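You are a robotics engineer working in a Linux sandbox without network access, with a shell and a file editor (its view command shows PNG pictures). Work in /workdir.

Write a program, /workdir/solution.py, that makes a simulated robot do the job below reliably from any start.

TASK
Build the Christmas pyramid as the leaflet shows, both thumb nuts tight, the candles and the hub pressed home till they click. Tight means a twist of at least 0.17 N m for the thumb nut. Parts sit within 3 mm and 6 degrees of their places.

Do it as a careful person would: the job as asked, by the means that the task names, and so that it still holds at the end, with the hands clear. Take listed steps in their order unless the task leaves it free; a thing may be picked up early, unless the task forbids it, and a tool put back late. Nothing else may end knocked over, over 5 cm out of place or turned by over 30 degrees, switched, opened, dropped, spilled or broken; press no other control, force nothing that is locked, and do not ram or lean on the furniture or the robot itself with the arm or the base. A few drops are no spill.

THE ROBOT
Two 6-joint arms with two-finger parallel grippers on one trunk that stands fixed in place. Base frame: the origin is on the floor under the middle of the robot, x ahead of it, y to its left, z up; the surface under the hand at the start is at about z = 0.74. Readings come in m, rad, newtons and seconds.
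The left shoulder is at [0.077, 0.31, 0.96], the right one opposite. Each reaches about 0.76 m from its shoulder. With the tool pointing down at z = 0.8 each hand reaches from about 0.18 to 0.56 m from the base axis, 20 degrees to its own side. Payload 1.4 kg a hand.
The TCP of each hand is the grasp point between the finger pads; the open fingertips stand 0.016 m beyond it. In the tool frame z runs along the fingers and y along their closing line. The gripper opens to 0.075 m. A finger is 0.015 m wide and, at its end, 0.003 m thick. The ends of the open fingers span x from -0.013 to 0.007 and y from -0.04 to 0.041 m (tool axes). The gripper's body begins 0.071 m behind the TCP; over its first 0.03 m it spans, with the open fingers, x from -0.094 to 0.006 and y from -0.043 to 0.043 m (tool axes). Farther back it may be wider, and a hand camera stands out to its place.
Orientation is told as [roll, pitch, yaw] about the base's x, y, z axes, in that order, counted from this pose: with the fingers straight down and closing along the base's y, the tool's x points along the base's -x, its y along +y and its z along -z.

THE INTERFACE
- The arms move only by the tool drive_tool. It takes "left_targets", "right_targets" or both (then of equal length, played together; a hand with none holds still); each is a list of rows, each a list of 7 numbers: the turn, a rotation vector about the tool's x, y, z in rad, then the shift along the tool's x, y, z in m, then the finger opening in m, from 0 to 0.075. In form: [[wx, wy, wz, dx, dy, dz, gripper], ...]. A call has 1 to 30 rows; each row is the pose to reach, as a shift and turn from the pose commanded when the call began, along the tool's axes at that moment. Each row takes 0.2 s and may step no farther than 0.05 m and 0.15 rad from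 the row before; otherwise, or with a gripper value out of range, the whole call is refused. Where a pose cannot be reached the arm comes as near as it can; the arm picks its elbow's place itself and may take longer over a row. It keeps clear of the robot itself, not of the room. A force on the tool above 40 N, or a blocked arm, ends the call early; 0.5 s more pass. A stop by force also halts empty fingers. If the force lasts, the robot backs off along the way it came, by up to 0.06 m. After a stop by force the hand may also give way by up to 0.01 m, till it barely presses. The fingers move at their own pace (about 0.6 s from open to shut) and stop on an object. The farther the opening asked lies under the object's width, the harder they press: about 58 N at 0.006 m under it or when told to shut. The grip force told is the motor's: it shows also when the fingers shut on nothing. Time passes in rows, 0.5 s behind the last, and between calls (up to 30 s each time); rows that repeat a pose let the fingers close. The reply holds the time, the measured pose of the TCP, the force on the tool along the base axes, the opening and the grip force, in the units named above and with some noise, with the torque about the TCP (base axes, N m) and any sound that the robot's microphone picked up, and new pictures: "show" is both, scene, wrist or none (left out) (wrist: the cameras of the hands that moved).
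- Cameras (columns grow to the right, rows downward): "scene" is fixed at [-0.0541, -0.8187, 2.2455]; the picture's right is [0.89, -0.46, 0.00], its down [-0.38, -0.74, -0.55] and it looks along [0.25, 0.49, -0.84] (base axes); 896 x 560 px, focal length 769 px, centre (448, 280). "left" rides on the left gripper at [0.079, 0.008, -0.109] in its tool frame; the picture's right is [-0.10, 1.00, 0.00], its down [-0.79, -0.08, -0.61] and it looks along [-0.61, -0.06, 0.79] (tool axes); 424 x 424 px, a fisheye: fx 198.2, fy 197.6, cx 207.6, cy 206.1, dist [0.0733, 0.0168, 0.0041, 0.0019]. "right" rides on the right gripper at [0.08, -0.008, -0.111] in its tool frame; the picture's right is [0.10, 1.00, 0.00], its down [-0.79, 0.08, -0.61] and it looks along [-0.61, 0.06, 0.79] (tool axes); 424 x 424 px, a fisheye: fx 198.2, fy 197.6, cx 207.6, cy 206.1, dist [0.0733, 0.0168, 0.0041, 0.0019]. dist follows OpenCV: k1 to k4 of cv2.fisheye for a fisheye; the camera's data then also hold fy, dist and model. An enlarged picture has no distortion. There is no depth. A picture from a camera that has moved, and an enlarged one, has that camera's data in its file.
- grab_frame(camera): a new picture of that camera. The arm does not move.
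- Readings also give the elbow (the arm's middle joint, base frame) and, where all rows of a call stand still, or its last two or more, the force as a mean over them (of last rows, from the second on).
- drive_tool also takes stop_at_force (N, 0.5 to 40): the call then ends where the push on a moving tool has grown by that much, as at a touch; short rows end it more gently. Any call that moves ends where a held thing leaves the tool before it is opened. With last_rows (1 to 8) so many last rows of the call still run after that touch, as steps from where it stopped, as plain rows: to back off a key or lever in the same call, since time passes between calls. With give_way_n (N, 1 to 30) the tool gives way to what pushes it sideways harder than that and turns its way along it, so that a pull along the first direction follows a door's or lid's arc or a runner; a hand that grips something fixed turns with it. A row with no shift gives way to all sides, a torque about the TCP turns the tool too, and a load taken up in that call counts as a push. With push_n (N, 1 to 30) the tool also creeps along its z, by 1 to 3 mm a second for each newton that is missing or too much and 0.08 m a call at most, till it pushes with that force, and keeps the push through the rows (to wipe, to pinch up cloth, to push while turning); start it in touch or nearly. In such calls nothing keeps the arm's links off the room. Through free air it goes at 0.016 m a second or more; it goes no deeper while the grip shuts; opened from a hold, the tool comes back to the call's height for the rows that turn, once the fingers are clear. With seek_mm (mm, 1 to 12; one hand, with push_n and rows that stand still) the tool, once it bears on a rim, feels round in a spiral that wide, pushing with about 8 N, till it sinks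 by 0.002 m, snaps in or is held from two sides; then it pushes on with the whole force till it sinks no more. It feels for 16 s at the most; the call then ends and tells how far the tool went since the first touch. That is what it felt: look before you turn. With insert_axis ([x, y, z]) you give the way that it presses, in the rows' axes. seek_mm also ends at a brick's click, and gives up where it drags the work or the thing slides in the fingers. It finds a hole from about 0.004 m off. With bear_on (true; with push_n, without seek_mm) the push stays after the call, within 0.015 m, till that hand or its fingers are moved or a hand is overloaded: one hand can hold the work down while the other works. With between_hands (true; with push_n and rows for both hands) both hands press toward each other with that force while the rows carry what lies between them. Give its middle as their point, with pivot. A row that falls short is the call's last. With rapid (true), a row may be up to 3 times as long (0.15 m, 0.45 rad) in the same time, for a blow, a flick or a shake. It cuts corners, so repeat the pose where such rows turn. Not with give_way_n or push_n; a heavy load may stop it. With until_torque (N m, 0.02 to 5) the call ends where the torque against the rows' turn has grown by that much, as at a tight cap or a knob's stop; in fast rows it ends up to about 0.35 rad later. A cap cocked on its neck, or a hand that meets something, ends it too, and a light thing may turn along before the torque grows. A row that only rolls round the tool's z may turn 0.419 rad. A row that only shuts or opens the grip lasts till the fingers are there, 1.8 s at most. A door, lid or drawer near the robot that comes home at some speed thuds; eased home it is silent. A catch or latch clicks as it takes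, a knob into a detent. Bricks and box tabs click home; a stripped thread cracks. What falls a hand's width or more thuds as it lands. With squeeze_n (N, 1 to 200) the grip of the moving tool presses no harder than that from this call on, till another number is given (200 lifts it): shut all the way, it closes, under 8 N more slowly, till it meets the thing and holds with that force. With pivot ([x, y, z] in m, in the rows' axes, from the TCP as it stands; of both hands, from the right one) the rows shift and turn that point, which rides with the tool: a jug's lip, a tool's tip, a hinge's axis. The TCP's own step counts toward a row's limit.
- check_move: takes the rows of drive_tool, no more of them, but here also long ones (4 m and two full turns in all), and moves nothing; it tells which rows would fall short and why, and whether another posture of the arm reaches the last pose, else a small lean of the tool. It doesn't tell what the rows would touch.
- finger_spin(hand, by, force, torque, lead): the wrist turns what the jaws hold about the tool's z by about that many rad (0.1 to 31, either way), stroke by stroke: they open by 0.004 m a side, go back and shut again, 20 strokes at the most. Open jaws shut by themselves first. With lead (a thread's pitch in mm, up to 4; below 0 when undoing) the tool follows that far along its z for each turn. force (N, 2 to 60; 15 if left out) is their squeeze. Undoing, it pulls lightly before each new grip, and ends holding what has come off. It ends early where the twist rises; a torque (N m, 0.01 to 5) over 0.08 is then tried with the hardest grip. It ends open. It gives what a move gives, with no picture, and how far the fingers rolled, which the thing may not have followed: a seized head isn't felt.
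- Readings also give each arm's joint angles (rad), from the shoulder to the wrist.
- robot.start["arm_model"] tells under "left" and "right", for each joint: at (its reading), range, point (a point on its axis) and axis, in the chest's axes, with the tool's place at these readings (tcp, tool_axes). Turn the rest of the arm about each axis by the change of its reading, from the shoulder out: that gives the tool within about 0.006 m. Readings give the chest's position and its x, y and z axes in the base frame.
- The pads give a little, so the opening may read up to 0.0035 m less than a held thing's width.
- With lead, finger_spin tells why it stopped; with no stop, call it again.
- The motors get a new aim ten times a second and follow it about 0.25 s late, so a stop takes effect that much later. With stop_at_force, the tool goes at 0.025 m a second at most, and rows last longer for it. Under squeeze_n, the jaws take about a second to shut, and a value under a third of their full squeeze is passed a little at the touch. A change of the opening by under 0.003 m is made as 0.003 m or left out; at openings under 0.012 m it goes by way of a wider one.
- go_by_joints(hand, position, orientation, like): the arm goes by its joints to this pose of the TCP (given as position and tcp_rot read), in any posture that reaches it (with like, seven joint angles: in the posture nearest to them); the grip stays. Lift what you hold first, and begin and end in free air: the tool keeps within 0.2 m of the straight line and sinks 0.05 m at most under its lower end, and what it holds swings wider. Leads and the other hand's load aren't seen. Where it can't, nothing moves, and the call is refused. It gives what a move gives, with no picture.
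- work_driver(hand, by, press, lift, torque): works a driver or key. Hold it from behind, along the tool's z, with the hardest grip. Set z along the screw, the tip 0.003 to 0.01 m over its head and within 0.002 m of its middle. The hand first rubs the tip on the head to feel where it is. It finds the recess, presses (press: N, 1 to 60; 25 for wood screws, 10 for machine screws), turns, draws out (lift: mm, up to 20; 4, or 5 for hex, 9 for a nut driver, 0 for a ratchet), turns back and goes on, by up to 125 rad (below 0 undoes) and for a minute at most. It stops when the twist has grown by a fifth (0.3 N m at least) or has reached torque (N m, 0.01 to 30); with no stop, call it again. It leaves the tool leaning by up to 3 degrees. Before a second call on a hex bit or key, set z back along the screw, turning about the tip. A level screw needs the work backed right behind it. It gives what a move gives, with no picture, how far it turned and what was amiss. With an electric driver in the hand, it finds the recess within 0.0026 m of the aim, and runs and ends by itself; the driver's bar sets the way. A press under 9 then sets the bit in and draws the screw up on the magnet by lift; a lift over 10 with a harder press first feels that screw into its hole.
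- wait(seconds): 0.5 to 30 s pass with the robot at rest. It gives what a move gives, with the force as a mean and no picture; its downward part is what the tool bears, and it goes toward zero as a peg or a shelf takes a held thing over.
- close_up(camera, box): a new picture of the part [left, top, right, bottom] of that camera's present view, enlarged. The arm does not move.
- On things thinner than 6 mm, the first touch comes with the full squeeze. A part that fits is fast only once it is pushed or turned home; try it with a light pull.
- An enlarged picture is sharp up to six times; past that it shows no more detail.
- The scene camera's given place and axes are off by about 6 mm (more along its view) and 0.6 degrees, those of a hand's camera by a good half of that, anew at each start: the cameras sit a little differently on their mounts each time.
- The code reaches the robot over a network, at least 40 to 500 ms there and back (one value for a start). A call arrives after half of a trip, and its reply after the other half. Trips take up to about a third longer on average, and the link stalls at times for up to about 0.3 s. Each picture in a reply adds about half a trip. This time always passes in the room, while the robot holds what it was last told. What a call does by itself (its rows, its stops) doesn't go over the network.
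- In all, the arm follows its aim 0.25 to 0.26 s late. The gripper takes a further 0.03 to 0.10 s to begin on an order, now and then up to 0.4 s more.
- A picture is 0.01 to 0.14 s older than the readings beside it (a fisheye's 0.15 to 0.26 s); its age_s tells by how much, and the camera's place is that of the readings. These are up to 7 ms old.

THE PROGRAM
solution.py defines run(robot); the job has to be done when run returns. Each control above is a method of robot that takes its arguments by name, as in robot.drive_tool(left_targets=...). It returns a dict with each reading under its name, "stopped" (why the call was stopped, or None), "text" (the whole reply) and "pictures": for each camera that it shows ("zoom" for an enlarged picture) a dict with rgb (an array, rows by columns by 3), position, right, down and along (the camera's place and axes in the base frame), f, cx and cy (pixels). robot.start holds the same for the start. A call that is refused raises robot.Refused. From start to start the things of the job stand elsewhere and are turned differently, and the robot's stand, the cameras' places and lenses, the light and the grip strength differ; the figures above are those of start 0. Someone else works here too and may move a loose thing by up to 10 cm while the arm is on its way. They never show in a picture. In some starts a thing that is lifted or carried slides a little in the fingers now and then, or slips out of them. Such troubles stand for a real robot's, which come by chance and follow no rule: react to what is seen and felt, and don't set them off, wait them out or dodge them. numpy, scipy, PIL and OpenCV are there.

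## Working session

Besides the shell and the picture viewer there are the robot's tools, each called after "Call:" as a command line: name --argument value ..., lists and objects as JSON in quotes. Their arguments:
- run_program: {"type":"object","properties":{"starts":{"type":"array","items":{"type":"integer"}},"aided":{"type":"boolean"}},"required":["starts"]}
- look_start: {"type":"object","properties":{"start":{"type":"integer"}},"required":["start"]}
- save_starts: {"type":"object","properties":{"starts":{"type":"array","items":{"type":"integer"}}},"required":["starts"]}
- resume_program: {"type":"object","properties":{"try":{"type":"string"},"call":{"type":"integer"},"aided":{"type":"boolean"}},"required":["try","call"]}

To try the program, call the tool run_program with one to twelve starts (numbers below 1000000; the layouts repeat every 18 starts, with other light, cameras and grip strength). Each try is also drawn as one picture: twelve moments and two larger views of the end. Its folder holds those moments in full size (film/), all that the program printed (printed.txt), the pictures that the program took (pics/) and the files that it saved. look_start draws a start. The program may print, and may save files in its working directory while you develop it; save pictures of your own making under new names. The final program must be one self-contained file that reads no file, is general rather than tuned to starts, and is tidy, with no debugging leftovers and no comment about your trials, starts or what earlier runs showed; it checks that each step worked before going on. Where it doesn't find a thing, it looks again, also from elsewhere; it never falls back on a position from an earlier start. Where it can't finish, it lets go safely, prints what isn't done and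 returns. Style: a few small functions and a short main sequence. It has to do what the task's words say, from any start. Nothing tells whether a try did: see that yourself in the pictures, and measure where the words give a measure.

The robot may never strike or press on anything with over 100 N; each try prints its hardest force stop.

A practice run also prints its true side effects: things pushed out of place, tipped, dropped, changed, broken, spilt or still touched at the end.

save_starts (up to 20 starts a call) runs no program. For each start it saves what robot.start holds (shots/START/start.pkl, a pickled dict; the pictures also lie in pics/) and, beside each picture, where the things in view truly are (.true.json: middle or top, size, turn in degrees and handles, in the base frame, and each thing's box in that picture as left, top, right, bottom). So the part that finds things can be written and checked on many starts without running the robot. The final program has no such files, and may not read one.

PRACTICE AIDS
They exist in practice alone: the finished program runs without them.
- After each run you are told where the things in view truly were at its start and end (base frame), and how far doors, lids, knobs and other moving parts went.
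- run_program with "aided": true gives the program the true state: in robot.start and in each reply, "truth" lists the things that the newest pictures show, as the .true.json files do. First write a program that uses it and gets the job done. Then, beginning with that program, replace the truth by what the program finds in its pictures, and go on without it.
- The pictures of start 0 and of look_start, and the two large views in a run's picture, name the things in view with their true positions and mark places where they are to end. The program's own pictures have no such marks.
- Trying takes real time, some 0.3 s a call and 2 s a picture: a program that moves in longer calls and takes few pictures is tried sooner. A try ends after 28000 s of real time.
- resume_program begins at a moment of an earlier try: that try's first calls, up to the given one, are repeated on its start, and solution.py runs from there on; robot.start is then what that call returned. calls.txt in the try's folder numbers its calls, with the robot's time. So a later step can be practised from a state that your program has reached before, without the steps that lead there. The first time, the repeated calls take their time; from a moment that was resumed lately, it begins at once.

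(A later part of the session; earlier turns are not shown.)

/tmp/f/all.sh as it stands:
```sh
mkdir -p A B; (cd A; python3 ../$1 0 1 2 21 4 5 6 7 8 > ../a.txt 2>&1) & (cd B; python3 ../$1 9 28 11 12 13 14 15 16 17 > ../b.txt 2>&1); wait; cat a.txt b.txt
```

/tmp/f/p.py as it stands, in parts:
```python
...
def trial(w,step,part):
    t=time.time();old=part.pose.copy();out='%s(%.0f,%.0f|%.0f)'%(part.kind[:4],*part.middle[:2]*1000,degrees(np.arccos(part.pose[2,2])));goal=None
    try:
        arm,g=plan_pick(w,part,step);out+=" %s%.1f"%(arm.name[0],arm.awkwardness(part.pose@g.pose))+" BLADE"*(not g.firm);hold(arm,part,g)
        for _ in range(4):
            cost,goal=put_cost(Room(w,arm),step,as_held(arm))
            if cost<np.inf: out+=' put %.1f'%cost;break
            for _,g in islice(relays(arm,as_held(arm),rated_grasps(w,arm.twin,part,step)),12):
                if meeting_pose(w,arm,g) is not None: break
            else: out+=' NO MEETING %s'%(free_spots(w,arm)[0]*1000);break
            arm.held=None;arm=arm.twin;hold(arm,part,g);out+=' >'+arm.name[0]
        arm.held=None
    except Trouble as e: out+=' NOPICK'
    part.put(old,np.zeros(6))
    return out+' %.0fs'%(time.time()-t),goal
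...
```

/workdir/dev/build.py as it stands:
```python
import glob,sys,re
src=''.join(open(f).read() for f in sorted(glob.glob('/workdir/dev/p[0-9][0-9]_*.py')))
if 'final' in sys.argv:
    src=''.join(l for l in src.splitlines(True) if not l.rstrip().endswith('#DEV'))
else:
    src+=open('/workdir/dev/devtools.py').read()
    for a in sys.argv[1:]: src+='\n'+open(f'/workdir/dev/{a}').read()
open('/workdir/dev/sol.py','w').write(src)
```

```bash
cd /workdir/dev; cat p08*.py p09*.py
```

```text
# ---------------------------------------------------------------- finding things

FLAT = 'board', 'leaflet', 'base'
TELLING = dict(board=PINE, leaflet=PAPER, base=BEECH, turntable=FIR, hub=RED, column=RED, bar=WALNUT, nut=GOLD,
               candle=FLAME, vane=BEECH)
DOUBTS = dict(board=spread((0.03, 0.03, 4), (15, 15, 0.2)), base=spread((0.03, 0.03, 6), (8, 8, 0.1)),
              leaflet=spread((0.03, 1, 3), (10, 10, 0.2)), hub=spread((4, 4, 7), 2), vane=spread((8, 3, 3), 2),
              nut=spread(10, 2))


def find_fingers(world, arm):
    """Learns how the camera sits on the hand, and its colour cast."""
    for opening in (0.075, 0.02):
        arm.grip(opening)
        tips = np.vstack([apply(finger.pose, [0.016 * Z, -0.02 * Z]) for finger in arm.fingers])
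        view = arm.shoot()
        view.white = arm.white = table_tone(view.rgb)
        world.see(view, arm.fingers)
        world.see(arm.shoot(tips), arm.fingers)


def render(view, solids):
    """For every fourth pixel each way: the point that it shows, that point's material, and whether it is the table."""
    eye, grid = view.camera.pose, view.pixels()[2::4, 2::4] - 0.5
    rays = view.rays(grid.reshape(-1, 2)) @ eye[:3, :3].T
    reach, material, number = cast(solids, eye[:3, 3], rays)
    layers = eye[:3, 3] + reach[:, None] * rays, material, number < 0
    return [layer.reshape(grid.shape[:2] + layer.shape[1:]) for layer in layers]


def widened(mask, scale):
    return cv2.dilate(mask.astype('u1').repeat(scale, 0).repeat(scale, 1), np.ones((scale + 1, scale + 1))) > 0


def station(arm, eye, boxes):
    """Some views from where the hand is. The camera's pose stays in the filter as an eye, to be improved later."""
    eye.put(np.eye(4), np.zeros(6), arm.camera)
    eye.attach(None)
    views = [View(arm.picture(box), eye, arm.white) for box in boxes]
    for view in views:
        view.free &= ~widened(~render(view, arm.solids())[2], 4)
    return views


def survey(world, stray):
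    """Pictures from all round, place by place."""
    stations = []
    for arm in world.arms:
        for place in SURVEY + stray * RANDOM.uniform(-1, 1, 6) * (0.02, 0.04, 0, 6, 6, 12):
            place = place * (1, arm.side, 1, arm.side, 1, arm.side)
            travel(world, arm, tool_pose(place[:3], *radians(place[3:])), 0.02, rest=2)
            stations.append(station(arm, world.eyes[len(stations)], TILES))
        park(world, arm)
    return stations


def table_rim(views):
    """The lines that bound the table top."""
    cells, votes = np.mgrid[0.1:1:0.005, -0.8:0.8:0.005, TABLE:1].reshape(3, -1).T, 0
    for view in views:
        row, column = view.index(view.project(apply(inv(view.camera.pose), cells)))
        votes += view.free[row, column] * (view.likenesses[TABLETOP, row // 2, column // 2].astype('f4') - 0.3)
    return ConvexHull(cells[votes > 0.8, :2]).equations


class Clue:
    """How much better each of some materials would explain each pixel of a view than the known things do."""

    def __init__(self, world, view, kind, materials):
        self.view, self.eye, like = view, view.camera.pose, view.likenesses.astype('f4')
        points, paint, is_table = render(view, [part.solid for part in world.known()])
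        explained = np.max([like[known] * widened(paint == known, 2) for known in np.unique(paint)], axis=0)
        explained = np.maximum(explained, like[PINE] * (kind == 'base'))
        usable = view.free[::2, ::2] & ~widened((is_table & (world.inside(points) < 0)) | (paint == PAPER), 2)
        self.reach = norm(points - self.eye[:3, 3], axis=-1).astype('f4').repeat(2, 0).repeat(2, 1).ravel() + 2 * MM
        self.gains = (usable * np.log((like[materials] + 0.03) / (explained + 0.03))).reshape(len(materials), -1)

    def gain(self, local, layers):
        row, column = self.view.index(self.view.project(local))
        cell = row // 2 * (self.view.size[0] // 2) + column // 2
        return self.gains.ravel()[cell + layers * len(self.reach)] * (norm(local, axis=-1) < self.reach[cell])

    def suspects(self, layer, heights):
        """Points at some heights on rays through pixels that speak for a material."""
        gains = np.maximum(self.gains[layer], 0) ** 2 + 1e-9
        pixels = self.view.pixels()[::2, ::2].reshape(-1, 2)[RANDOM.choice(len(gains), len(heights), p=gains / gains.sum())]
        rays = self.view.rays(pixels + 0.5) @ self.eye[:3, :3].T
        return self.eye[:3, 3] + rays * ((heights - self.eye[2, 3]) / rays[:, 2])[:, None]


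def frames(turns, shifts):
    poses = np.tile(np.eye(4), (len(turns), 1, 1))
    poses[:, :3, :3], poses[:, :3, 3] = Rotation.from_rotvec(turns).as_matrix(), shifts
    return poses


def sharpness(view, points):
    """How well a view shows some points: its pixels to a millimetre there, less for each point that is out of it."""
    local = apply(inv(view.camera.pose), points)
    return view.holds(view.project(local)).mean() ** 2 * view.focal[0] * MM / norm(local.mean(0))


def telling_points(kind):
    return SHAPES[kind].cloud[SHAPES[kind].skin[:, 6] == TELLING[kind]]


class Search:
    """Looks for things of one kind, by the tones of their faces in all pictures."""

    def __init__(self, world, stations, kind):
        self.world, self.kind, self.shape, self.flat = world, kind, SHAPES[kind], kind in FLAT
        materials, layers = np.unique(self.shape.skin[:, 6].astype(int), return_inverse=True)
        self.skin, self.layer = np.c_[self.shape.skin[:, :6], layers], list(materials).index(TELLING[kind])
        self.telling = telling_points(kind)
        self.stations = [[Clue(world, view, kind, materials) for view in views[:1 if self.flat else 3]]
                         for views in stations]

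    def places(self):
        """Points that several pictures show in the thing's most telling material, the surest first."""
        top = self.telling[:, 2].max() if self.flat else 0.07
        clues = [clue for station in self.stations for clue in station]
        points = np.vstack([clue.suspects(self.layer, TABLE + RANDOM.uniform(0, top, 1000)) for clue in clues])
        known = [part.cloud for part in self.world.known() if part.kind != 'board'] + [0 * Z]
        beside = cKDTree(np.vstack(known)).query(points, distance_upper_bound=4 * MM)[0]
        points = points[(self.world.inside(points) > 0) & (beside == np.inf)]
        votes = sum(clue.gain(apply(inv(clue.eye), points).astype('f4'), self.layer) for clue in clues)
        points = points[np.argsort(-votes)[:(votes > 0).sum()]]
        while len(points):
            yield points[0]
            points = points[norm(points - points[0], axis=1) > max(0.5 * self.shape.radius, 0.02)]

    def scores(self, poses, clues, count):
        skin = self.skin[RANDOM.permutation(len(self.skin))[:count]]
        points, normals, total = np.c_[skin[:, :3], np.ones(len(skin))].T.astype('f4'), skin[:, 3:6].T.astype('f4'), 0
        for clue in clues:
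            seen = (inv(clue.eye) @ poses).astype('f4')[:, :3]
            local = (seen.swapaxes(0, 1).reshape(-1, 4) @ points).reshape(3, len(poses), -1).transpose(1, 2, 0)
            facing = -np.einsum('pij,pi->pj', seen[..., :3], unit(seen[..., 3])).astype('f4') @ normals
            total += (clue.gain(local, skin[:, 6].astype(int)) * np.maximum(facing, 0)).mean(1)
        return total - 100 * np.maximum(TABLE - (poses[:, 2] @ points).min(1) - 2 * MM, 0)

    def unlike(self, poses, count):
        """The first few poses that differ in attitude."""
        chosen, symmetries = [], np.array(SYMMETRIES.get(self.kind, FLIPS[:2]))[:, :3, :3]
        while len(poses) and len(chosen) < count:
            chosen.append(poses[0])
            poses = poses[np.einsum('pij,sij->ps', poses[:, :3, :3], poses[0, :3, :3] @ symmetries).max(1) < 2.5]
        return np.array(chosen)

    def poses_at(self, place):
        """Some good poses that cover a point: many tries, of which the best are varied ever less."""
        ball = place + 0.6 * self.shape.radius * BALL
        clues = [max(station, key=lambda clue: sharpness(clue.view, ball)) for station in self.stations]
        clues = sorted(clues, key=lambda clue: -sharpness(clue.view, ball))[:6]
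        count, pivot = 1000, shift(self.telling.mean(0))
        tilts = (RANDOM.random((count, 1)) < 0.7 * (not self.flat)) * Rotation.random(count, RANDOM).as_rotvec()
        poses = (frames(np.outer(RANDOM.uniform(-pi, pi, count), Z), place)
                 @ frames(tilts, 0) @ frames(0 * tilts, -RANDOM.choice(self.telling, count)))
        levers = np.array([norm(np.cross(self.shape.cloud - pivot[:3, 3], axis), axis=1).mean() for axis in (X, Y, Z)])
        flips, count = Rotation.create_group('O').as_rotvec(), 300
        for stage, size in enumerate(np.geomspace(0.12 * self.shape.radius + MM, 0.6 * MM, 14)):
            if self.flat:
                poses[:, 2, 3] = TABLE
            scores = self.scores(poses, clues, 60 + 15 * stage)
            best = self.unlike(poses[np.argsort(-scores)], max(14 - stage, 4))
            turns = np.clip(RANDOM.normal(0, size, (count, 3)) / levers, -0.6, 0.6)
            flipped = RANDOM.random(count) < 0.2 * (stage < 9)
            turns[flipped] += RANDOM.choice(flips, flipped.sum())
            changes = frames(turns * (Z if self.flat else 1), RANDOM.normal(0, size, (count, 3)))
            poses = np.vstack([best, RANDOM.choice(best, count) @ pivot @ changes @ inv(pivot)])
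        DEV['scores'] = self.scores(best, clues, 400)  #DEV
        if self.kind == 'hub':
            return [best[0] @ spin for spin in SPINS[:4]]
        return [pose @ FLIPS[int(self.kind == 'base' and pose[0, 0] < 0)] for pose in best]


def confirm(world, views, part):
    """Fits a part in the pictures that show it, the best first, and tells how well its outline matches them."""
    cloud = part.cloud[::20]
    rated = sorted([(sharpness(view, cloud), k) for k, view in enumerate(views)], reverse=True)
    shares, counts = [0], [20]
    for rating, k in rated[:99 if part.kind in FLAT else 8]:
        if rating > 0.08:
            fit = Fit(world, part, views[k])
            if fit.share > GOOD_FIT + 0.05:
                fit.keep()
            shares.append(fit.share)
            counts.append(fit.expected * views[k].focal[0] / 200)
    DEV['shares'] = np.array(shares[1:])  #DEV
    return np.average(shares, weights=counts)


def assume(world, views, part, pose, doubt):
    """Takes a part to lie near a pose; tells how well the pictures bear out the part or the load that hides it."""
    part.put(pose, np.zeros(6))
    part.loosen(doubt, pose @ shift(part.shape.middle * (part.kind not in FLAT)))
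    part.known = True
    matches = [confirm(world, views, each) for each in [part] + part.load]
    return max(matches[0], np.mean(matches) + 0.15 * bool(part.load))


def levelled(kind, pose):
    """The pose made upright, about the telling part and without turning the x axis aside."""
    pivot = shift(telling_points(kind).mean(0))
    return frame(rotation(Z * bearing(pose[:, 0])), (pose @ pivot)[:3, 3]) @ inv(pivot)


def best_match(world, views, part, poses):
    """The match, pose and doubt of the guess that the edges bear out best; an upright one gets a start."""
    def tried(pose, level):
        doubt = DOUBTS.get(part.kind, spread(5, 2)) * np.where(level, (0.05, 0.05, 1, 1, 1, 1), 1)
        for _ in range(2):
            with world.belief.on_trial():
                match, pose, part.known = assume(world, views, part, pose, doubt), part.pose, False
            if match < 0.5:
                break
        DEV['tried'].append('%.2f/%.0f' % (match, degrees(np.arccos(pose[2, 2].clip(-1, 1)))))  #DEV
        return match + 0.025 * level, pose, doubt

    DEV['tried'] = []  #DEV
    guesses = sorted([tried(pose, False) for pose in poses], key=first, reverse=True)
    guesses += [tried(levelled(part.kind, guess[1]), True) for guess in guesses[:2] if part.kind not in FLAT]
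    return max(guesses, key=first)


def accept(world, views, part, match, pose, doubt):
    part.forget()
    if match > 0.62:
        assume(world, views, part, pose, doubt)
    if part.known and part.kind in ('bar', 'nut', 'hub', 'vane'):
        points = part.cloud[part.shape.cloud[:, 2] > -5.5 * MM * (part.kind == 'bar') - 0.5 * MM]
        sunk = world.floor(points) - points[:, 2]
        part.local = shift(sunk[sunk < 5 * MM].max(initial=0) * Z) @ part.local
    dev_log('ACCEPT', part.known, part.kind, '%.2f' % match, part.middle * 1000, part.pose[:3, 2], *DEV['tried'])  #DEV


def find(world, stations, kind, seats):
    """Tries likely places for the missing parts of a kind; a fair match or a seat counts if no good match turns up."""
    def is_new(point):
        return not any(part.known and part.surrounds(point) for part in world.all(kind))

    def take(guess):
        if world.missing(kind) and is_new(apply(guess[1], search.telling.mean(0))):
            accept(world, views, world.missing(kind)[0], *guess)

    search, views, fair = Search(world, stations, kind), sum(stations, []), []
    for place in islice(filter(is_new, search.places()), 2 * len(world.missing(kind)) + 6):
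        fair.append(best_match(world, views, world.missing(kind)[0], search.poses_at(place)))
        dev_log('place', kind, place * 1000, DEV['scores'], *DEV['tried'])  #DEV
        if fair[-1][0] > 0.72:
            take(fair.pop())
        if not world.missing(kind):
            return
    for seat in seats:
        match, *rest = best_match(world, views, world.missing(kind)[0], seat @ SYMMETRIES[kind][:8])
        dev_log('seat', kind, *DEV['tried'])  #DEV
        fair.append((match + 0.1, *rest))
    for guess in sorted(fair, key=first, reverse=True):
        take(guess)


def find_spin(world, views, turntable):
    """The turntable spins at a touch, so every way that it may face is tried."""
    def match(spin):
        with world.belief.on_trial():
            turntable.local = turntable.local @ spin
            value = confirm(world, views, turntable)  #DEV
            dev_log('spin', degrees(rotvec(spin)[2]), '%.2f' % value)  #DEV
            return value + 0.05 * (spin is SPINS[0])  #DEV
            return confirm(world, views, turntable) + 0.05 * (spin is SPINS[0])

    turntable.local = turntable.local @ max(SPINS[-3:] + SPINS[:5], key=match)


def recheck(world, views, part, at_work):
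    """Looks whether a part is still where it was. What is fast or built in is only measured anew."""
    if part.parent:
        part.unsettle()
        if part.kind == 'turntable':
            find_spin(world, views, part)
        match = confirm(world, views, part)
        dev_log('recheck', part.kind, '%.2f' % match, DEV['shares'])  #DEV
        if match < 0.4 and at_work and not part.fast:
            part.forget()
    else:
        fitted = part.fitted
        match, pose, doubt = best_match(world, views, part, [part.pose])
        accept(world, views, part, match - 0.05 * (part.kind not in FLAT), pose, doubt)
        part.fitted = fitted and part.known


def take_stock(world, step):
    """Looks all round for every thing, and again from other places if some are missing."""
    for arm in world.arms:
        find_fingers(world, arm)
    for _ in range(2):
        stations = survey(world, world.rim is not None)
        for kind in KIT:
            for part in world.all(kind):
                if part.known:
                    recheck(world, sum(stations, []), part, kind == step.kind)
            if world.missing(kind):
                if kind in FLAT:
                    world.rim = table_rim([views[0] for views in stations])
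                find(world, stations, kind, step.host.pose @ step.seats if kind == step.kind else [])
        if all(part.known for part in world.parts):
            return


# ---------------------------------------------------------------- grasps

SPINS = [turn(Z * k * pi / 12) for k in range(24)]
FLIPS = [np.eye(4), turn(Z * pi), turn(X * pi), turn(Y * pi)]
SYMMETRIES = dict(base=FLIPS[:1], turntable=SPINS, candle=SPINS, nut=SPINS, hub=SPINS, vane=FLIPS[:1], bar=FLIPS,
                  column=[flip @ spin for flip in FLIPS[::2] for spin in SPINS])

# Where each part may be pinched: x and z on it, how far the fingertips pass that point, its width there, a cost.
# A vane's stock may also be pinched from edge to edge, by a roll in degrees about its length.
PINCHES = dict(base=[(62, 25, 5, 22, 0), (-62, 25, 5, 22, 0)],
               turntable=[(0, 82, 14, 6, 0), (0, 122, 9, 6, 0.5)],
               candle=[(0, 38, 11, 11.8, 0), (0, 38, 3.5, 11.8, 0.3), (0, 12, 3.5, 11.8, 1)],
               column=[(0, 36, 11, 20, 0), (0, 36, 6, 20, 0.2), (0, 0, 6, 18, 0.6)],
               bar=[(0, 0, 2.5, 24, 0), (0, 0, 1, 24, 0.2), (31, 0, 2.5, 24, 0.4), (50, 0, 2, 24, 0.8)],
               nut=[(0, 13, 5, 24.6, 0), (0, 13, 2.5, 24.6, 0.4)],
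               hub=[(0, 29, 9, 14, 0), (0, 32, 8, 14, 0.15), (0, 35, 5, 14, 0.4), (0, 9, 5, 54, 0.7)],
               vane=[(8, 9, 5.5, 8.8, 0), (8, 11, 3.5, 8.8, 0.3), (8, 13, 2.5, 8.8, 0.7), (24, 10, 3.5, 8.8, 1),
                     (24, 5, 3, 8.8, 1), (8, 5, 3, 8.8, 1.2), (0, -7, 3.5, 5.8, 1), (18, 8, 4.5, 16, 2, 90),
                     *[(18, 8, 4.5, 18, 2.5, roll) for roll in (45, 65, 115, 135)]])
CLEAR = dict(base=30, turntable=76, candle=48, column=34, bar=60, nut=34, hub=42, vane=36)
PRESSES = 20, 26, 33


class Grasp:
    """A pose of the tool in a part's frame."""

    def __init__(self, kind, pose, width, depth, cost):
        self.kind, self.pose, self.width, self.depth, self.cost = kind, pose, width, depth, cost
        self.clear = CLEAR[kind] * MM
        self.wide, self.ajar = round(width + 0.011, 4), round(width + 0.008, 4)

    def at(self, pose):
        return Grasp(self.kind, pose, self.width, self.depth, self.cost)


@cache
def grasps(kind):
    """All pinches of a part in which nothing but the pads touches it, the best first."""
    found, yaws = [], dict(vane=(0, 180), base=range(0, 360, 30), bar=(0, 180)).get(kind, (0,))
    hand = np.vstack([finger_shape(1).done().cloud, palm_shape(1).done().cloud])
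    tree = cKDTree(hand)
    for (x, z, depth, width, cost, *roll), pitch, yaw in product(PINCHES[kind], radians(range(-180, 180, 15)), yaws):
        pinch = frame(rotation(X * radians(sum(roll))), (x * MM, 0, z * MM))
        pose = pinch @ backed(tool_pose(0, 0, pitch, radians(yaw)), (16 - depth) * MM)
        cloud = apply(inv(pose), SHAPES[kind].cloud)
        cloud[:, 1] = np.abs(cloud[:, 1]) - width * MM / 2
        beside = cloud[(cloud[:, 1] > MM) | (cloud[:, 2] < -0.055)]
        if not len(beside) or tree.query(beside, distance_upper_bound=0.01)[0].min() > 2.5 * MM:
            found.append(Grasp(kind, pose, width * MM, depth * MM, cost + min(abs(pitch), 1.2 if not roll else pi - abs(pitch))))
    return sorted(found, key=lambda grasp: grasp.cost)


def rough_grasps(part):
    """Level pinches of a nut whichever way it lies, for it is nearly a ball."""
    return [Grasp('nut', inv(part.pose) @ backed(tool_pose(part.middle, 0, pitch, yaw), 0.012), 0.026, 0.004, 9)
            for pitch, yaw in product(radians((-35, -45, -55)), radians(range(-60, 61, 20))) if part.kind == 'nut']


def easiest(room, poses, opening, clear, rise, suits=np.any):
    """Of some tool poses, the cost and number of the best one that the hand can back away from and rise from."""
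    poses = np.array(poses)
    ways = np.array([poses, raised(poses, rise), backed(poses, 0.015), backed(poses, clear)])
    costs = np.max([room.arm.awkwardness(way) for way in ways], axis=0) + room.arm.misgiving(poses)
    costs[(poses[:, 2, :3] @ room.arm.skin(opening)[::5].T).min(1) + poses[:, 2, 3] < TABLE - MM] = np.inf
    for care, k in product((1, 0.4), np.argsort(costs)[:np.isfinite(costs).sum()]):
        if suits(poses[k]) and all(room.gap(pose, opening, care=care) > 0 for pose in ways[:, k]):
            return costs[k] + 1.3 * (1 - care), k
    return np.inf, None


def pick_cost(room, part, grasp):
    """The cost of taking a part from where it lies, and the grasp turned as suits best."""
    turned = [grasp.at(symmetry @ grasp.pose) for symmetry in SYMMETRIES[part.kind]]
    cost, k = easiest(room, [part.pose @ option.pose for option in turned], grasp.wide, grasp.clear, 0.03)
    return cost, turned[k or 0]


def put_cost(room, step, grasp):
    """The cost of putting a part held so in a seat, and its best pose there on the host."""
    def strong_enough(pose):
        return step.kind not in CLICKING or room.arm.can_bear(PRESSES[0], pose, inv(grasp.pose)[:3, 3])

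    goals = step.goals()
    cost, k = easiest(room, step.host.pose @ goals @ grasp.pose, grasp.ajar, grasp.clear, step.rise, strong_enough)
    return cost + grasp.cost, goals[k or 0]


def hand_sweep(arm, grasp):
    """Points that the hand passes as it opens and backs away, in the part's frame."""
    return np.vstack([apply(backed(grasp.pose, distance), arm.skin(opening))
                      for distance, opening in ((0, grasp.width), (0, grasp.wide), (0.012, grasp.wide))])


def relays(giver, held, takers):
    """Those of the other hand's grasps, each with a cost, that leave the giver's fingers room."""
    tree = cKDTree(hand_sweep(giver, held))
    for cost, grasp in takers:
        sweep = hand_sweep(giver.twin, grasp)[::3]
        margin = np.minimum(3 * MM + 0.1 * norm(sweep - grasp.pose[:3, 3], axis=1), 0.015)
        for symmetry in SYMMETRIES[grasp.kind][::2 if len(SYMMETRIES[grasp.kind]) > 4 else 1]:
            if (tree.query(apply(symmetry, sweep), distance_upper_bound=0.016)[0] > margin).all():
                yield cost, grasp.at(symmetry @ grasp.pose)


def rated_grasps(world, arm, part, step):
    """All of an arm's grasps by how well they serve to put a part in its seat."""
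    room = Room(world, arm, [], part)
    costs = [min(put_cost(room, step, grasp)[0], 10 + grasp.cost) for grasp in grasps(part.kind)]
    return sorted(zip(costs, grasps(part.kind)), key=first)


def plan_pick(world, part, step):
    """The arm and grasp for a part: one that also serves to put it in its seat, else one to hand it over with."""
    best, others = (np.inf, None, None), []
    for arm in world.nearer_arm(part), world.nearer_arm(part).twin:
        room, without = Room(world, arm, []), Room(world, arm, [], part)
        for grasp in grasps(part.kind) + rough_grasps(part):
            if grasp.cost < best[0]:
                cost, turned = pick_cost(room, part, grasp)
                if cost + grasp.cost < best[0]:
                    others.append((cost + 0.5 * grasp.cost, arm, turned))
                    best = min(best, (cost + put_cost(without, step, turned)[0], arm, turned), key=first)
    if best[0] > 3.5 and others:
        takers = {arm: rated_grasps(world, arm.twin, part, step) for arm in {option[1] for option in others}}
        best = min([best] + [(cost + 1.5 + next(relays(arm, grasp, takers[arm]), [20])[0], arm, grasp)
                             for cost, arm, grasp in sorted(others, key=first)[:24]], key=first)
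        DEV['relay'] = True  #DEV
    if best[1] is None:
        raise Trouble(f'no hand can take the {part.kind} where it lies')
    dev_log('plan', part.kind, best[1].name, '%.2f' % best[0], dev_fmt(best[2].pose), DEV.pop('relay', ''))  #DEV
    return best[1:]


def meeting_pose(world, giver, grasp):
    """Where the giver may hold its part so that the other hand can take it with a grasp."""
    places = RANDOM.uniform((0.3, -0.2, TABLE + 0.1), (0.5, 0.2, TABLE + 0.33), (30000, 3))
    poses = frames(Rotation.random(len(places), RANDOM).as_rotvec(), places)
    gives, takes = poses @ inv(giver.held.local), poses @ grasp.pose
    costs = 2 * places[:, 2] + sum(np.maximum(arm.awkwardness(tools), arm.awkwardness(backed(tools, grasp.clear)))
                                   for arm, tools in ((giver, gives), (giver.twin, takes)))
    room = Room(world, giver, [])
    for k in np.argsort(costs)[:min(np.isfinite(costs).sum(), 150)]:
        if all(room.gap(backed(gives[k], distance), grasp.wide, True) > 0.008 for distance in (0, grasp.clear)):
            beside = Room(world, giver.twin, [gives[k]], giver.held)
            if beside.gap(takes[k], grasp.wide) > 0 and beside.gap(backed(takes[k], grasp.clear), grasp.wide) > 0.008:
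                dev_log('meeting', '%.2f' % costs[k], places[k], giver.solve(gives[k]), giver.twin.solve(takes[k]))  #DEV
                return gives[k]
```

```bash
cd /workdir/dev; cat p10*.py p11*.py p12*.py p13*.py
```

```text
# ---------------------------------------------------------------- picking and putting

# How far (mm) beside the mark a part is aimed at each try: along the fingers' faces, and across them.
STRAYS = [(0, 0), (0, 0), (1.5, 0), (-1.5, 0), (3, 0), (-3, 0), (0, 1.5), (0, -1.5),
          *product((0.8, -0.8, 2.3, -2.3), (0.8, -0.8))]


class Step:
    """A step of the leaflet: the seats of one kind of part on its host, and how deep their holes are (mm)."""

    def __init__(self, world, kind, host, seats, depth, spindle=None):
        self.parts, self.kind, self.host, self.seats = world.all(kind), kind, host, seats
        self.depth, self.spindle, self.tries = depth * MM, spindle, 0
        self.rise = self.depth + (0.044 if spindle else 0.016)
        self.poses = np.array([seat @ symmetry for seat in seats for symmetry in SYMMETRIES[kind]])

    @property
    def done(self):
        return all(part.fitted and (part.fast or self.kind != 'nut') for part in self.parts)

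    def goals(self):
        """Every pose on the host that the next part may take."""
        taken = [part.local[:3, 3] for part in self.parts if part.fitted]
        return np.array([pose for pose in self.poses if all(norm(pose[:3, 3] - place) > 9 * MM for place in taken)])

    def judge(self, part):
        """Notes whether a part sits in a seat. Where a click is due, that alone tells."""
        local = inv(self.host.pose) @ part.pose
        goal = min(self.poses, key=lambda pose: stride(pose, local, 0.01, 0.2))
        x, y, z = (local - goal)[:3, 3] / MM
        sits = np.hypot(x, y) < 8 and -9 < z < 5 and norm(rotvec(inv(goal) @ local)) < 0.22
        part.fitted = part.fast or (sits and self.kind not in CLICKING)
        if np.hypot(x, y) < 30: dev_log('JUDGE', part.kind, dev_fmt(inv(goal) @ local), part.fitted)  #DEV
        part.attach(self.host if part.fitted else None)
        if part.fitted:
            doubt = spread((1.2, 1.2, 2 if self.kind in ('vane', 'bar') else 90), (0.5, 0.5, 0.5 + part.turned))
            part.tie(self.host.pose @ goal, doubt, self.host)


def sees(world, arm, part):
    """Takes an enlarged picture of a part and of the work near it; tells what was found in it."""
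    near = norm((part.middle - world.base.middle)[:2]) < 0.12
    parts = [other for other in world.parts if near and other.fitted and other is not part] + [part]
    points = np.vstack([other.cloud[::7] for other in parts])
    return world.see(arm.shoot(points[norm(points - part.middle, axis=1) < part.shape.radius + 0.06]), parts)


def look(world, arm, part):
    found = sees(world, arm, part)
    if part not in found and not (part.fitted and found):
        raise Trouble(f'the {part.kind} is not seen where it should be')


def inspect(world, part):
    """Looks at a nut or a vane closely from two sides, since from afar it looks much the same either way up."""
    arm, views = world.nearer_arm(part), []
    park(world, arm.twin)
    heading, room = bearing(part.middle - arm.linkage.shoulder), Room(world, arm)
    for eye, side in zip(world.eyes, (-1, 1)):
        poses = [backed(tool_pose(part.middle, 0, pitch, heading) @ turn(Z * side * spin), distance) for pitch, spin, distance
                 in product(radians(range(-60, 16, 15)), (1.0, 1.4), (0.06, 0.08))]
        k = easiest(room, poses, 0.075, 0.015, 0)[1]
        if k is not None:
            travel(world, arm, poses[k], 0.075, rest=2)
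            views += station(arm, eye, [arm.box_round(np.vstack(part.cloud[::20, None] + 0.012 * BALL))])
    if part.kind == 'vane':
        guesses = [part.pose, part.pose @ turn(pi * X, 0.01 * Z)]
    else:
        guesses = [turn(swing(part.pose[:3, 2], way), part.middle) @ part.pose for way in BALL]
    if views:
        accept(world, views, part, *best_match(world, views, part, guesses))
    for view in views: dev_views(world, view, [part], [part])  #DEV
    if not part.known:
        raise Trouble(f'the {part.kind} is not where it was')


def settle_in_pads(part, grasp):
    """Where a part comes to lie in the tool's frame when the pads close on it."""
    pinch = apply(part.local @ grasp.pose, (0.016 - grasp.depth) * Z)
    if part.kind in ('vane', 'bar'):
        straighten = swing((part.local @ grasp.pose)[:3, 1], Y)
    else:
        straighten = swing(part.local[:3, 2], part.local[:3, 2] * (1, 0, 1))
    part.local = shift(-pinch[1] * Y) @ turn(straighten, pinch) @ part.local
    part.loosen(spread((1, 1, 1.5), (0.5, 0.3, 0.5)), part.parent.pose @ shift(pinch))


def reach_round(world, arm, part, grasp):
    """Brings the open fingers round a part, by sight."""
    travel(world, arm, backed(part.pose @ grasp.pose, grasp.clear), grasp.wide)
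    arm.grasp = grasp
    for distance in (0.014, 0):
        look(world, arm, part)
        arm.slide(backed(part.pose @ grasp.pose, distance), pace=7 * MM)
    dev_log('grasp error', dev_fmt(inv(part.pose @ grasp.pose) @ arm.pose))  #DEV


def pinches(arm, force=40):
    """Shuts the fingers and tells whether they hold something of the right width."""
    arm.grip(0, squeeze_n=force)
    return abs(arm.width - arm.grasp.width + MM) < 3.5 * MM


def close_on(world, arm, part, grasp):
    reach_round(world, arm, part, grasp)
    if not pinches(arm):
        raise Trouble(f'the {part.kind} is not in the fingers')


def take(arm, part):
    part.attach(arm.hand)
    settle_in_pads(part, arm.grasp)
    arm.held = part


def lift(arm, step):
    """Raises the held part till it is clear of the hole or the pin that it may be on."""
    offsets = (step.host.pose @ step.seats - arm.held.pose)[:, :3, 3]
    heights = offsets[norm(offsets[:, :2], axis=1) < 0.012, 2] + step.rise
    arm.slide(raised(arm.pose, max([0.03, *heights])), pace=7 * MM)


def pick(world, arm, part, grasp, step):
    park(world, arm.twin)
    close_on(world, arm, part, grasp)
    take(arm, part)
    lift(arm, step)
    look(world, arm, part)
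    dev_log('in hand', dev_fmt(part.local @ grasp.pose))  #DEV


def let_go(arm, parent=None):
    """Opens the fingers and backs the hand away."""
    if arm.held:
        arm.held.attach(parent)
    arm.held = None
    arm.grip(max(arm.grasp.ajar, arm.opening))
    arm.slide(backed(arm.pose, arm.grasp.clear), pace=8 * MM)
    arm.grasp = None


def as_held(arm):
    return arm.grasp.at(inv(arm.held.local))


def pecks(world, arm, step, goal, body, point):
    """Lowers the held part lightly on a hole, aiming anew by sight; pauses whenever the part seems to have gone in."""
    def over(height):
        return frame((step.host.pose @ goal)[:3, :3], apply(body.pose, point) + stray + height * MM * Z) @ inv(part.local)

    def sunk():
        return (apply(body.pose, point)[2] - part.pose[2, 3]) / MM

    part, across = arm.held, unit(arm.pose[:3, 1] * (1, 1, 0))
    for stray in STRAYS @ np.array([np.cross(across, Z), across]) * MM:
        arm.slide(over(5), pace=5 * MM, free=False)
        look(world, arm, part)
        dev_log('hover', (part.pose[:3, 3] - apply(body.pose, point)) * 1000)  #DEV
        arm.slide(over(2.5), over(-8), pace=2.6 * MM, free=False)
        dev_log('PECK', part.kind, '%.1f' % (norm(stray) * 1000), (part.pose[:3, 3] - apply(body.pose, point)) * 1000)  #DEV
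        if 1 < sunk() < 5:
            arm.bear(3)
            look(world, arm, part)
            dev_log('  nudged', (part.pose[:3, 3] - apply(body.pose, point)) * 1000)  #DEV
        if sunk() > 4:
            yield
    raise Trouble(f'the {part.kind} does not go in')


def goes_down(world, arm, step, goal):
    """Lowers the held part to its seat by stages; tells whether it has followed or is stuck near the mouth."""
    def height():
        return (part.pose - step.host.pose @ goal)[2, 3]

    part = arm.held
    for stage in (0.088, 0.012, -0.002):
        if height() > max(stage + 3 * MM, MM):
            arm.slide(raised(step.host.pose @ goal @ inv(part.local), stage), pace=6 * MM, free=False)
            look(world, arm, part)
            dev_log('lowered', dev_fmt(inv(step.host.pose @ goal) @ part.pose))  #DEV
            if height() > max(stage + 6.5 * MM, step.depth - 0.02) and part.kind not in CLICKING:
                dev_log('STUCK')  #DEV
                return False
    return True


def press_home(world, arm):
    part = arm.held
    for force in PRESSES:
        if not part.fast:
            arm.bear(force)
            arm.bear(0)
            look(world, arm, part)
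            dev_log('pressed', force, part.fast)  #DEV
    if not part.fast:
        raise Trouble(f'the {part.kind} does not click')


def leave(world, arm, step):
    """Lets go of a part in its seat and looks whether it sits there."""
    part = arm.held
    part.fitted = True
    let_go(arm, step.host)
    part.loosen(spread(1, (0.5, 0.5, 1)))
    seen = part in sees(world, arm, part)
    step.judge(part)
    dev_log('LEFT', part.kind, seen, part.fast)  #DEV
    if not (part.fast or (seen and part.fitted)):
        raise Trouble(f'the {part.kind} is not seen in its seat')


def put(world, arm, step, goal):
    part = arm.held
    dev_log('put', part.kind, (step.host.pose @ goal @ inv(part.local))[:3, :3].T.ravel())  #DEV
    travel(world, arm, raised(step.host.pose @ goal @ inv(part.local), step.rise))
    look(world, arm, part)
    if step.spindle:
        next(pecks(world, arm, step, goal, step.spindle, 0.139 * Z))
    for _ in pecks(world, arm, step, goal, step.host, goal[:3, 3] + step.depth * Z):
        if goes_down(world, arm, step, goal):
            break
    if part.kind in CLICKING:
        press_home(world, arm)
    leave(world, arm, step)


def clear_spot(world):
    """A free place on the table where each hand can get straight over the rod on its side."""
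    base = world.base
    spots = np.array(list(product(np.arange(0.33, 0.56, 0.004), np.arange(-0.12, 0.12, 0.004))))
    spots = spots[world.inside(spots) > 0.09]
    others = [part for part in world.known() if part is not base]
    ways = np.linspace(spots, base.middle[:2], 6)[:-2]
    room = cKDTree(np.vstack([part.cloud[:, :2] for part in others])).query(ways)[0].min(0)
    elbow_room = cKDTree([part.middle[:2] for part in others]).query(spots)[0]
    reach = norm(np.abs(spots) - (0.06, -0.238), axis=1)
    cost = (np.maximum(reach, 0.4) + 0.1 * norm(spots - (0.36, -0.02), axis=1)
            + 0.3 * np.maximum(0.18 - elbow_room, 0) + 9 * np.maximum(0.088 - room, 0))
    return shift((*spots[cost.argmin()], TABLE))


def bring_base(world, step):
    """Slides the base by a candle cup to where both hands can work on it."""
    base = world.base
    spot = world.spot.local = world.spot.local if base.load else clear_spot(world)
    for _ in range(3 * (step.tries < 5)):
        if stride(base.pose, spot, 0.012, 0.12) > 1 + 2 * bool(base.load):
            arm, grasp = plan_pick(world, base, step)
            park(world, arm.twin)
            close_on(world, arm, base, grasp)
            way = np.array([blend(base.pose, spot, share) for share in (0, 0.25, 0.5, 0.75, 1)])
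            arm.slide(*raised(way @ inv(base.pose) @ arm.pose, MM), pace=8 * MM, free=False)
            base.put(spot, spread((0.05, 0.05, 8), (6, 6, 0.1)))
            let_go(arm)
            look(world, arm, base)
            dev_log('BASE', dev_fmt(inv(spot) @ base.pose), base.pose[:3, 3] * 1000)  #DEV
    base.fitted = True


# ---------------------------------------------------------------- handing over, turning the rotor

def hand_over(world, giver, step):
    """Passes the held part to the other hand, in a grasp that suits its seat better."""
    part, taker = giver.held, giver.twin
    for _, grasp in islice(relays(giver, as_held(giver), rated_grasps(world, taker, part, step)), 12):
        pose = meeting_pose(world, giver, grasp)
        if pose is not None:
            break
    else:
        raise Trouble(f'the {part.kind} cannot be handed over')
    dev_log('HAND OVER', dev_fmt(grasp.pose))  #DEV
    travel(world, giver, pose)
    look(world, giver, part)
    close_on(world, taker, part, grasp)
    take(taker, part)
    giver.held = None
    let_go(giver)
    look(world, taker, part)
    dev_log('in hand', dev_fmt(part.local @ grasp.pose))  #DEV
    park(world, giver)


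def swing_rotor(world, arm, step, angle):
    """Turns the rotor with the fingers forked loosely round one of its vanes."""
    turntable, room = step.host.parent, Room(world, arm, [])
    turns = np.array([turn(Z * angle * share, step.host.middle) for share in np.linspace(0, 1, 7)])
    options = [(pick_cost(room, vane, grasp)[0] + grasp.cost + arm.awkwardness(turns @ vane.pose @ grasp.pose).max(),
                vane, grasp) for vane in step.parts if vane.fitted for grasp in grasps('vane') if grasp.cost < 0.55]
    cost, vane, grasp = min(options, key=first)
    dev_log('SWING', degrees(angle), cost)  #DEV
    if cost == np.inf:
        return False
    park(world, arm.twin)
    reach_round(world, arm, vane, grasp)
    arm.grip(grasp.width + 3.5 * MM)
    arm.slide(*[turn(Z * angle * share, step.host.middle) @ arm.pose for share in np.linspace(0, 1, 7)[1:]], pace=6 * MM)
    turntable.local = turntable.local @ turn(Z * angle)
    turntable.loosen(spread((0, 0, 6), 0))
    let_go(arm)
    look(world, arm, vane)
    return True


def turn_rotor(world, arm, step):
    """Turns the rotor till a free socket faces an arm."""
    for _ in range(8):
        facing = arm.linkage.shoulder - step.host.middle
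        angle = min([bearing(facing @ (step.host.pose @ goal)[:3, :3]) for goal in step.goals()], key=abs)
        dev_log('rotor', degrees(angle))  #DEV
        if abs(angle) < radians(33):
            return
        angle = np.sign(angle) * min(abs(angle) - radians(12), radians(60))
        if not any(swing_rotor(world, hand, step, angle * share) for share in (1, 0.5) for hand in (arm, arm.twin)):
            return


# ---------------------------------------------------------------- the nuts

TWIST = 0.22
SPIN_STEP = 0.13
FREE_RUN = 36
NUT_FREE = 0.039


def spin_poses(arm, nut):
    """Tool poses straight over a nut, in the order of the longest stroke that the arm can make there."""
    yaws = bearing(nut.middle - arm.linkage.shoulder) + np.arange(2.2, -2.2, -SPIN_STEP)
    poses = np.array([tool_pose(apply(nut.pose, 0.0245 * Z), yaw=yaw) for yaw in yaws])
    gaps = np.flatnonzero(np.r_[True, arm.awkwardness(poses) == np.inf, True])
    longest = np.diff(gaps).argmax()
    return poses[gaps[longest]:gaps[longest + 1] - 1]


def steady_frame(world, arm, nut):
    """Forks the fingers round the end of the cross bar that is far from a nut, so that the pyramid cannot swing."""
    bar = world.all('bar')[0]
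    end = turn(-Z * np.sign(nut.local[1, 3]) * pi / 2)
    room = Room(world, arm, spin_poses(arm.twin, nut)[::3])
    for depth in (0.04, 0.048, 0.055, 0.062):
        forks = [inv(bar.local) @ end @ tool_pose((depth, 0, 0.107), 0, *angles) @ shift(-0.005 * Z)
                 for lean in radians(range(45, 85, 5)) for angles in ((lean, 0), (-lean, pi))]
        k = easiest(room, bar.pose @ forks, 0.048, 0.055, 0)[1]
        if k is not None:
            break
    else:
        raise Trouble('the pyramid cannot be steadied')
    dev_log('hold', depth, (bar.pose @ forks[k])[:3, :3].T.ravel())  #DEV
    park(world, arm.twin)
    reach_round(world, arm, bar, Grasp('bar', forks[k], 0.034, 0, 0))
    arm.grip(0.028)


def grip_nut(world, arm, nut, home):
    """Grips a nut with the wrist wound back; tells the joints for the stroke that is to follow."""
    nut.loosen(spread(0.1, (0.1, 0.1, 1)))
    world.base.unsettle(0.5)
    look(world, arm, nut)
    poses = spin_poses(arm, nut)
    arm.slide(poses[0], pace=6 * MM, free=False)
    if not pinches(arm, 60):
        raise Trouble('the nut is not in the fingers')
    poses[:, :3, 3] += np.linspace(0 * Z, np.clip(home - nut.middle, -3 * MM, 3 * MM) * (1, 1, 0), len(poses)) - MM * Z
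    return arm.solve(poses[1:])


def tighten(world, arm, nut):
    """Turns a nut, in short steps towards the end, till the twist stays well beyond that of its free run."""
    readings, twist, home = [0.08], 0, nut.middle
    for _ in range(24):
        stroke = rest = grip_nut(world, arm, nut, home)
        while len(rest):
            steps, rest = np.split(rest, [1 if twist > 0.1 or nut.turned > FREE_RUN else 6])
            arm.follow(steps, free=False)
            nut.turned += SPIN_STEP * len(steps)
            readings.append(arm.torque)
            friction = min(np.median(readings), 0.11)
            twist = arm.torque - friction
            dev_log('TW', len(steps), '%.1f %.2f %.2f' % (nut.turned, arm.torque, twist), arm.lead * 1000)  #DEV
            if twist > TWIST and arm.steady_torque() - friction > TWIST:
                dev_log('TIGHT', arm.torque, friction, nut.turned)  #DEV
                nut.fast = True
                return
        arm.grip(NUT_FREE)
        arm.follow(stroke[::-1])
    raise Trouble('the nut does not get tight')


def screw_on(world, nut):
    arm, grasp = world.nearer_arm(nut), grasps('nut')[0]
    steady_frame(world, arm.twin, nut)
    travel(world, arm, raised(spin_poses(arm, nut)[0], 0.025), NUT_FREE)
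    arm.grasp = grasp
    look(world, arm, nut)
    arm.slide(raised(spin_poses(arm, nut)[0], 0.008), pace=6 * MM)
    tighten(world, arm, nut)
    arm.grip(0)
    let_go(arm.twin)
    let_go(arm)
    world.base.unsettle()
    look(world, arm, nut)


# ---------------------------------------------------------------- the job

def leaflet_steps(world):
    def at(*place):
        return shift(np.array(place) * MM)

    base, turntable, hub = world.base, world.all('turntable')[0], world.all('hub')[0]
    return [Step(world, 'base', world.spot, [at(0, 0, 0)], 0),
            Step(world, 'turntable', base, [at(0, 0, 18)], 10),
            Step(world, 'candle', base, [at(x, 0, 18.5) for x in (62, -62)], 10.2),
            Step(world, 'column', base, [at(0, y, 58.6) for y in (62, -62)], 108.4),
            Step(world, 'bar', base, [at(0, 0, 106.6) @ turn(Z * pi / 2)], 22.4, spindle=turntable),
            Step(world, 'nut', base, [at(0, y, 117.6) for y in (62, -62)], 6.4),
            Step(world, 'hub', turntable, [at(0, 0, 122)], 12),
            Step(world, 'vane', hub, [spin @ at(19, 0, 17.6) for spin in SPINS[::4]], 11)]


def add_part(world, step, part):
    """Takes a loose part to a free seat, from hand to hand if it lies the wrong way."""
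    if part.kind == 'vane':
        turn_rotor(world, world.nearer_arm(part), step)
    if part.kind in ('nut', 'vane'):
        inspect(world, part)
    arm, grasp = plan_pick(world, part, step)
    pick(world, arm, part, grasp, step)
    for _ in range(4):
        cost, goal = put_cost(Room(world, arm), step, as_held(arm))
        dev_log('put cost', cost)  #DEV
        if cost < np.inf:
            return put(world, arm, step, goal)
        hand_over(world, arm, step)
        arm = arm.twin
    raise Trouble(f'no grasp brings the {part.kind} to its place')


def advance(world, step):
    """Does the next piece of a step. After a setback another part comes first."""
    slack = [part for part in step.parts if part.fitted and not part.fast and part.kind == 'nut']
    loose = sorted([part for part in step.parts if part.known and not part.fitted], key=lambda part: (
        part.kind == 'vane' and part.pose[2, 2] > 0, norm(part.middle - world.base.middle)))
    if not world.base.known or not slack + loose:
        raise Trouble(f'a {step.kind if world.base.known else "base"} is not found')
    if step.kind == 'base':
        bring_base(world, step)
    elif slack:
        screw_on(world, slack[0])
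    else:
        add_part(world, step, loose[step.tries % len(loose)])


def free_spots(world, arm):
    """Level places on the table or a board, in easy reach and far from other things."""
    spots = np.mgrid[0.25:0.6:0.02, -0.56:0.57:0.02, 0:1].reshape(3, -1).T
    spots[:, 2] = world.floor(spots)
    uneven = np.any([world.floor(spots + 0.045 * way) != spots[:, 2] for way in BALL], axis=0)
    things = np.vstack([part.cloud[:, :2] for part in world.known() if part is not arm.held and part.kind != 'board'])
    room = np.minimum(cKDTree(things).query(spots[:, :2])[0], world.inside(spots) - 0.03).clip(None, 0.08)
    reach = norm((spots - arm.linkage.shoulder)[:, :2], axis=1)
    return spots[np.argsort(uneven + 0.2 * np.abs(reach - 0.36) - room)[:8]]


def set_down(world, arm):
    """Lays the held part on a free spot: upright if the arm can, else with its top towards the robot."""
    part, room, spots = arm.held, Room(world, arm), free_spots(world, arm)
    for attitude, limit in (inv(part.local), 1), (arm.pose, 0.1), (arm.pose, 1), (frame(DOWN), 1):
        cloud = apply(attitude @ part.local, part.shape.cloud)
        foot = shift(-np.r_[cloud[:, :2].mean(0), cloud[:, 2].min() - MM])
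        poses = np.array([shift(spot) @ spin @ foot @ attitude for spot in spots for spin in SPINS])
        poses = poses[(poses @ part.local)[:, :2, 2] @ unit((spots[0] - arm.linkage.shoulder)[:2]) <= limit]
        k = easiest(room, poses, arm.grasp.ajar, arm.grasp.clear, 0.04)[1]
        if k is not None:
            dev_log('SET DOWN', part.kind, limit, (poses[k] @ part.local)[:3].T.ravel())  #DEV
            travel(world, arm, raised(poses[k], 0.04))
            arm.slide(poses[k], pace=6 * MM, free=False)
            return let_go(arm)
    raise Trouble(f'there is no place to lay the {part.kind} down')


def clear_hands(world, step):
    """Frees both hands, lays down what they still hold and parks them."""
    for arm in world.arms:
        if arm.held and arm.held.fast:
            leave(world, arm, step)
        if arm.held and not pinches(arm):
            arm.held.forget()
            arm.held = None
        if arm.grasp and not arm.held:
            let_go(arm)
    for arm in world.arms:
        if arm.held:
            lift(arm, step)
            set_down(world, arm)
    for arm in sorted(world.arms, key=lambda arm: -arm.pose[2, 3]):
        park(world, arm)


def review(world, steps, step):
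    """Frees the hands, looks all round and tells whether everything is done."""
    if DEV.pop('skip', 0): return False  #DEV
    clear_hands(world, step)
    take_stock(world, step)
    for each in steps[1:]:
        for part in each.parts:
            if part.known and not part.fitted:
                each.judge(part)
    dev_save(world, 'stock')  #DEV
    return all(each.done for each in steps)


def run(robot):
    robot = Counter(robot)  #DEV
    world = World(robot)
    if 'RESUME' in globals(): world = dev_load(RESUME, robot)  #DEV
    steps = leaflet_steps(world)
    step = steps[0]
    while step.tries < 7 + len(step.parts):
        if step.tries > 4: break  #DEV
        try:
            if review(world, steps, step):
                break
            for step in steps:
                while not step.done:
                    advance(world, step)
                    dev_save(world, step.kind)  #DEV
        except Exception as trouble:
            print(f'Setback: {trouble}.')
            dev_log('TROUBLE', trouble, '' if isinstance(trouble, (Trouble, robot.Refused)) else __import__('traceback').format_exc())  #DEV
            for arm in world.arms:
                arm.mishaps += [arm.pose] * bool(arm.grasp)
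        step.tries += 1
    with suppress(Trouble, robot.Refused):
        clear_hands(world, step)
    undone = [step.kind for step in steps if not step.done]
    print('Not done: ' + ', '.join(undone) if undone else 'The pyramid is built.')
```

```bash
cd /workdir/dev; python3 build.py; cd /tmp/f; sed -i 's/+" BLADE"\*(not g.firm)//' p.py; export PYTHONPATH=$PYTHONPATH:/workdir/dev; time bash all.sh p.py
```

```text
start 0 spot [358. -20.] base(419,25|0) l0.1 put 0.1 2s 
   nut(629,-142|90) r0.5 >l put 1.2 13s | r0.4 >l put 1.2 9s | r1.5 put 2.0 8s | r0.6 put 1.0 0s | r0.6 put 1.4 0s | r0.6 put 1.8 0s | r0.4 >l put 1.2 13s 
   nut(629,-142|90) r0.4 >l put 1.2 13s
start 1 spot [362.   8.] base(542,30|0) r1.5 put 0.1 0s 
   vane(618,-177|11) r1.0 >l >r put 1.0 6s
start 2 spot [350.  36.] base(443,51|0) l0.1 put 0.1 1s 
   hub(626,-296|28) r0.0 put 1.6 0s 
   vane(322,-78|161) r0.1 >l put 0.3 8s
start 3 spot [358.  28.] base(423,11|0) l0.1 put 0.1 1s
start 4 spot [346.  40.] base(505,21|0) l0.4 put 0.1 1s
start 5 spot [362.  -8.] base(458,16|0) r0.6 put 0.1 1s 
   hub(606,-326|29) r0.0 put 1.6 0s
start 6 spot [398.  64.] base(450,117|0) l0.2 put 0.1 1s 
   nut(631,-2|180) r0.5 >l put 0.1 3s 
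   nut(631,-2|180) r0.5 >l put 0.1 3s 
   nut(669,-149|90) r0.6 NO MEETING [ 410. -320.  740.] 3s | r0.8 >l put 1.2 4s | NOPICK 0s | r1.0 put 1.4 0s | r0.9 put 9.4 3s | r1.5 put 1.8 2s | NOPICK 0s 
   nut(669,-149|90) NOPICK 0s 
   hub(649,-200|29) r0.8 put 2.6 0s
start 7 spot [410.   0.] base(499,36|0) l0.3 put 0.2 1s 
   nut(613,-48|90) r0.8 >l put 1.2 13s | l0.5 >r put 0.8 10s | l0.9 put 1.5 0s | l0.6 put 1.5 1s | r0.9 put 1.4 0s | r0.7 put 1.8 0s | r0.6 put 3.2 3s 
   nut(613,-48|90) r0.6 put 3.2 3s 
   nut(578,-380|90) r0.2 >l put 1.2 13s | r0.7 >l put 1.0 11s | r0.2 put 1.7 1s | r0.1 put 1.4 0s | r0.1 put 1.1 0s | r0.4 put 1.5 1s | r0.0 >l put 1.2 12s 
   nut(578,-380|90) r0.0 >l put 1.2 13s 
   vane(546,-168|5) r1.0 put 0.9 1s 
   vane(379,-280|33) r0.2 put 1.8 1s
start 8 spot [362. -12.] base(405,-5|0) r0.0 put 0.1 0s 
   vane(295,-180|32) r0.1 put 2.7 1s
start 9 spot [350.  36.] base(477,105|0) l0.1 put 0.1 1s 
   vane(330,-302|136) r0.2 >l put 0.9 5s
start 10 spot [358.  28.] base(399,36|0) r0.3 put 0.1 1s
start 11 spot [358. -20.] base(524,-13|0) r0.5 put 0.4 1s 
   nut(586,-153|90) r0.3 >l put 1.7 17s | r0.6 >l put 0.8 10s | r0.9 put 1.6 1s | r0.3 put 1.0 0s | r0.2 put 1.4 0s | r0.2 put 1.8 0s | r0.9 put 1.9 0s 
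   nut(586,-153|90) r0.9 put 1.9 0s
start 12 spot [402. -28.] base(450,-66|0) r0.4 put 0.1 1s 
   vane(554,-249|4) r1.0 put 0.4 1s 
   vane(551,-352|5) r1.0 put 0.4 1s
start 13 spot [330. -56.] base(437,-75|0) r0.1 put 0.1 0s 
   nut(489,-156|90) r0.1 >l put 0.7 15s | r0.1 >l put 0.8 15s | l0.7 put 1.1 1s | r0.1 put 1.5 0s | r0.0 put 1.4 0s | r0.2 put 1.4 0s | r0.4 put 1.5 1s 
   nut(489,-156|90) r0.4 put 1.5 1s 
   vane(231,-237|163) r0.3 >l put 0.5 6s 
   vane(268,-354|35) r0.1 put 1.4 1s
start 14 spot [398.   0.] base(488,32|0) r0.5 put 0.4 1s 
   nut(684,-156|180) r0.6 >l put 0.5 2s 
   nut(684,-156|180) r0.6 >l put 0.5 2s 
   hub(640,-322|30) r0.0 put 1.7 0s
start 15 spot [346.  60.] base(499,79|0) l0.2 put 0.4 1s 
   nut(641,-138|90) r0.6 >l put 1.1 8s | r1.0 >l put 1.4 9s | r0.5 >l put 1.0 10s | r0.7 put 1.8 0s | r0.8 put 1.4 0s | r0.7 put 1.8 0s | r0.8 >l put 0.7 11s 
   nut(641,-138|90) r0.8 >l put 0.7 11s
start 16 spot [390.  40.] base(482,81|0) l0.4 put 0.1 1s 
   nut(667,-77|90) r0.6 NO MEETING [ 410. -340.  740.] 5s | r1.0 NO MEETING [ 410. -340.  740.] 4s | r1.5 >l put 1.2 3s | r0.9 put 1.9 1s | r0.8 put 10.1 2s | r0.8 put 9.3 2s | r0.8 >l put 1.7 3s 
   nut(667,-77|90) r0.8 >l put 1.7 4s
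start 17 spot [362. -16.] base(443,-3|0) r0.1 put 0.1 0s 
   nut(570,-121|137) r0.3 >l put 0.3 3s | r0.1 >l put 0.2 4s | r0.3 >l put 0.2 13s | r0.3 >l put 0.2 12s | r0.0 >l put 0.6 11s | r1.0 >l put 0.2 10s | r0.3 >l put 0.2 14s 
   nut(570,-121|137) r0.3 >l put 0.2 14s
real	5m2.744s
user	8m52.671s
sys	0m0.413s
```

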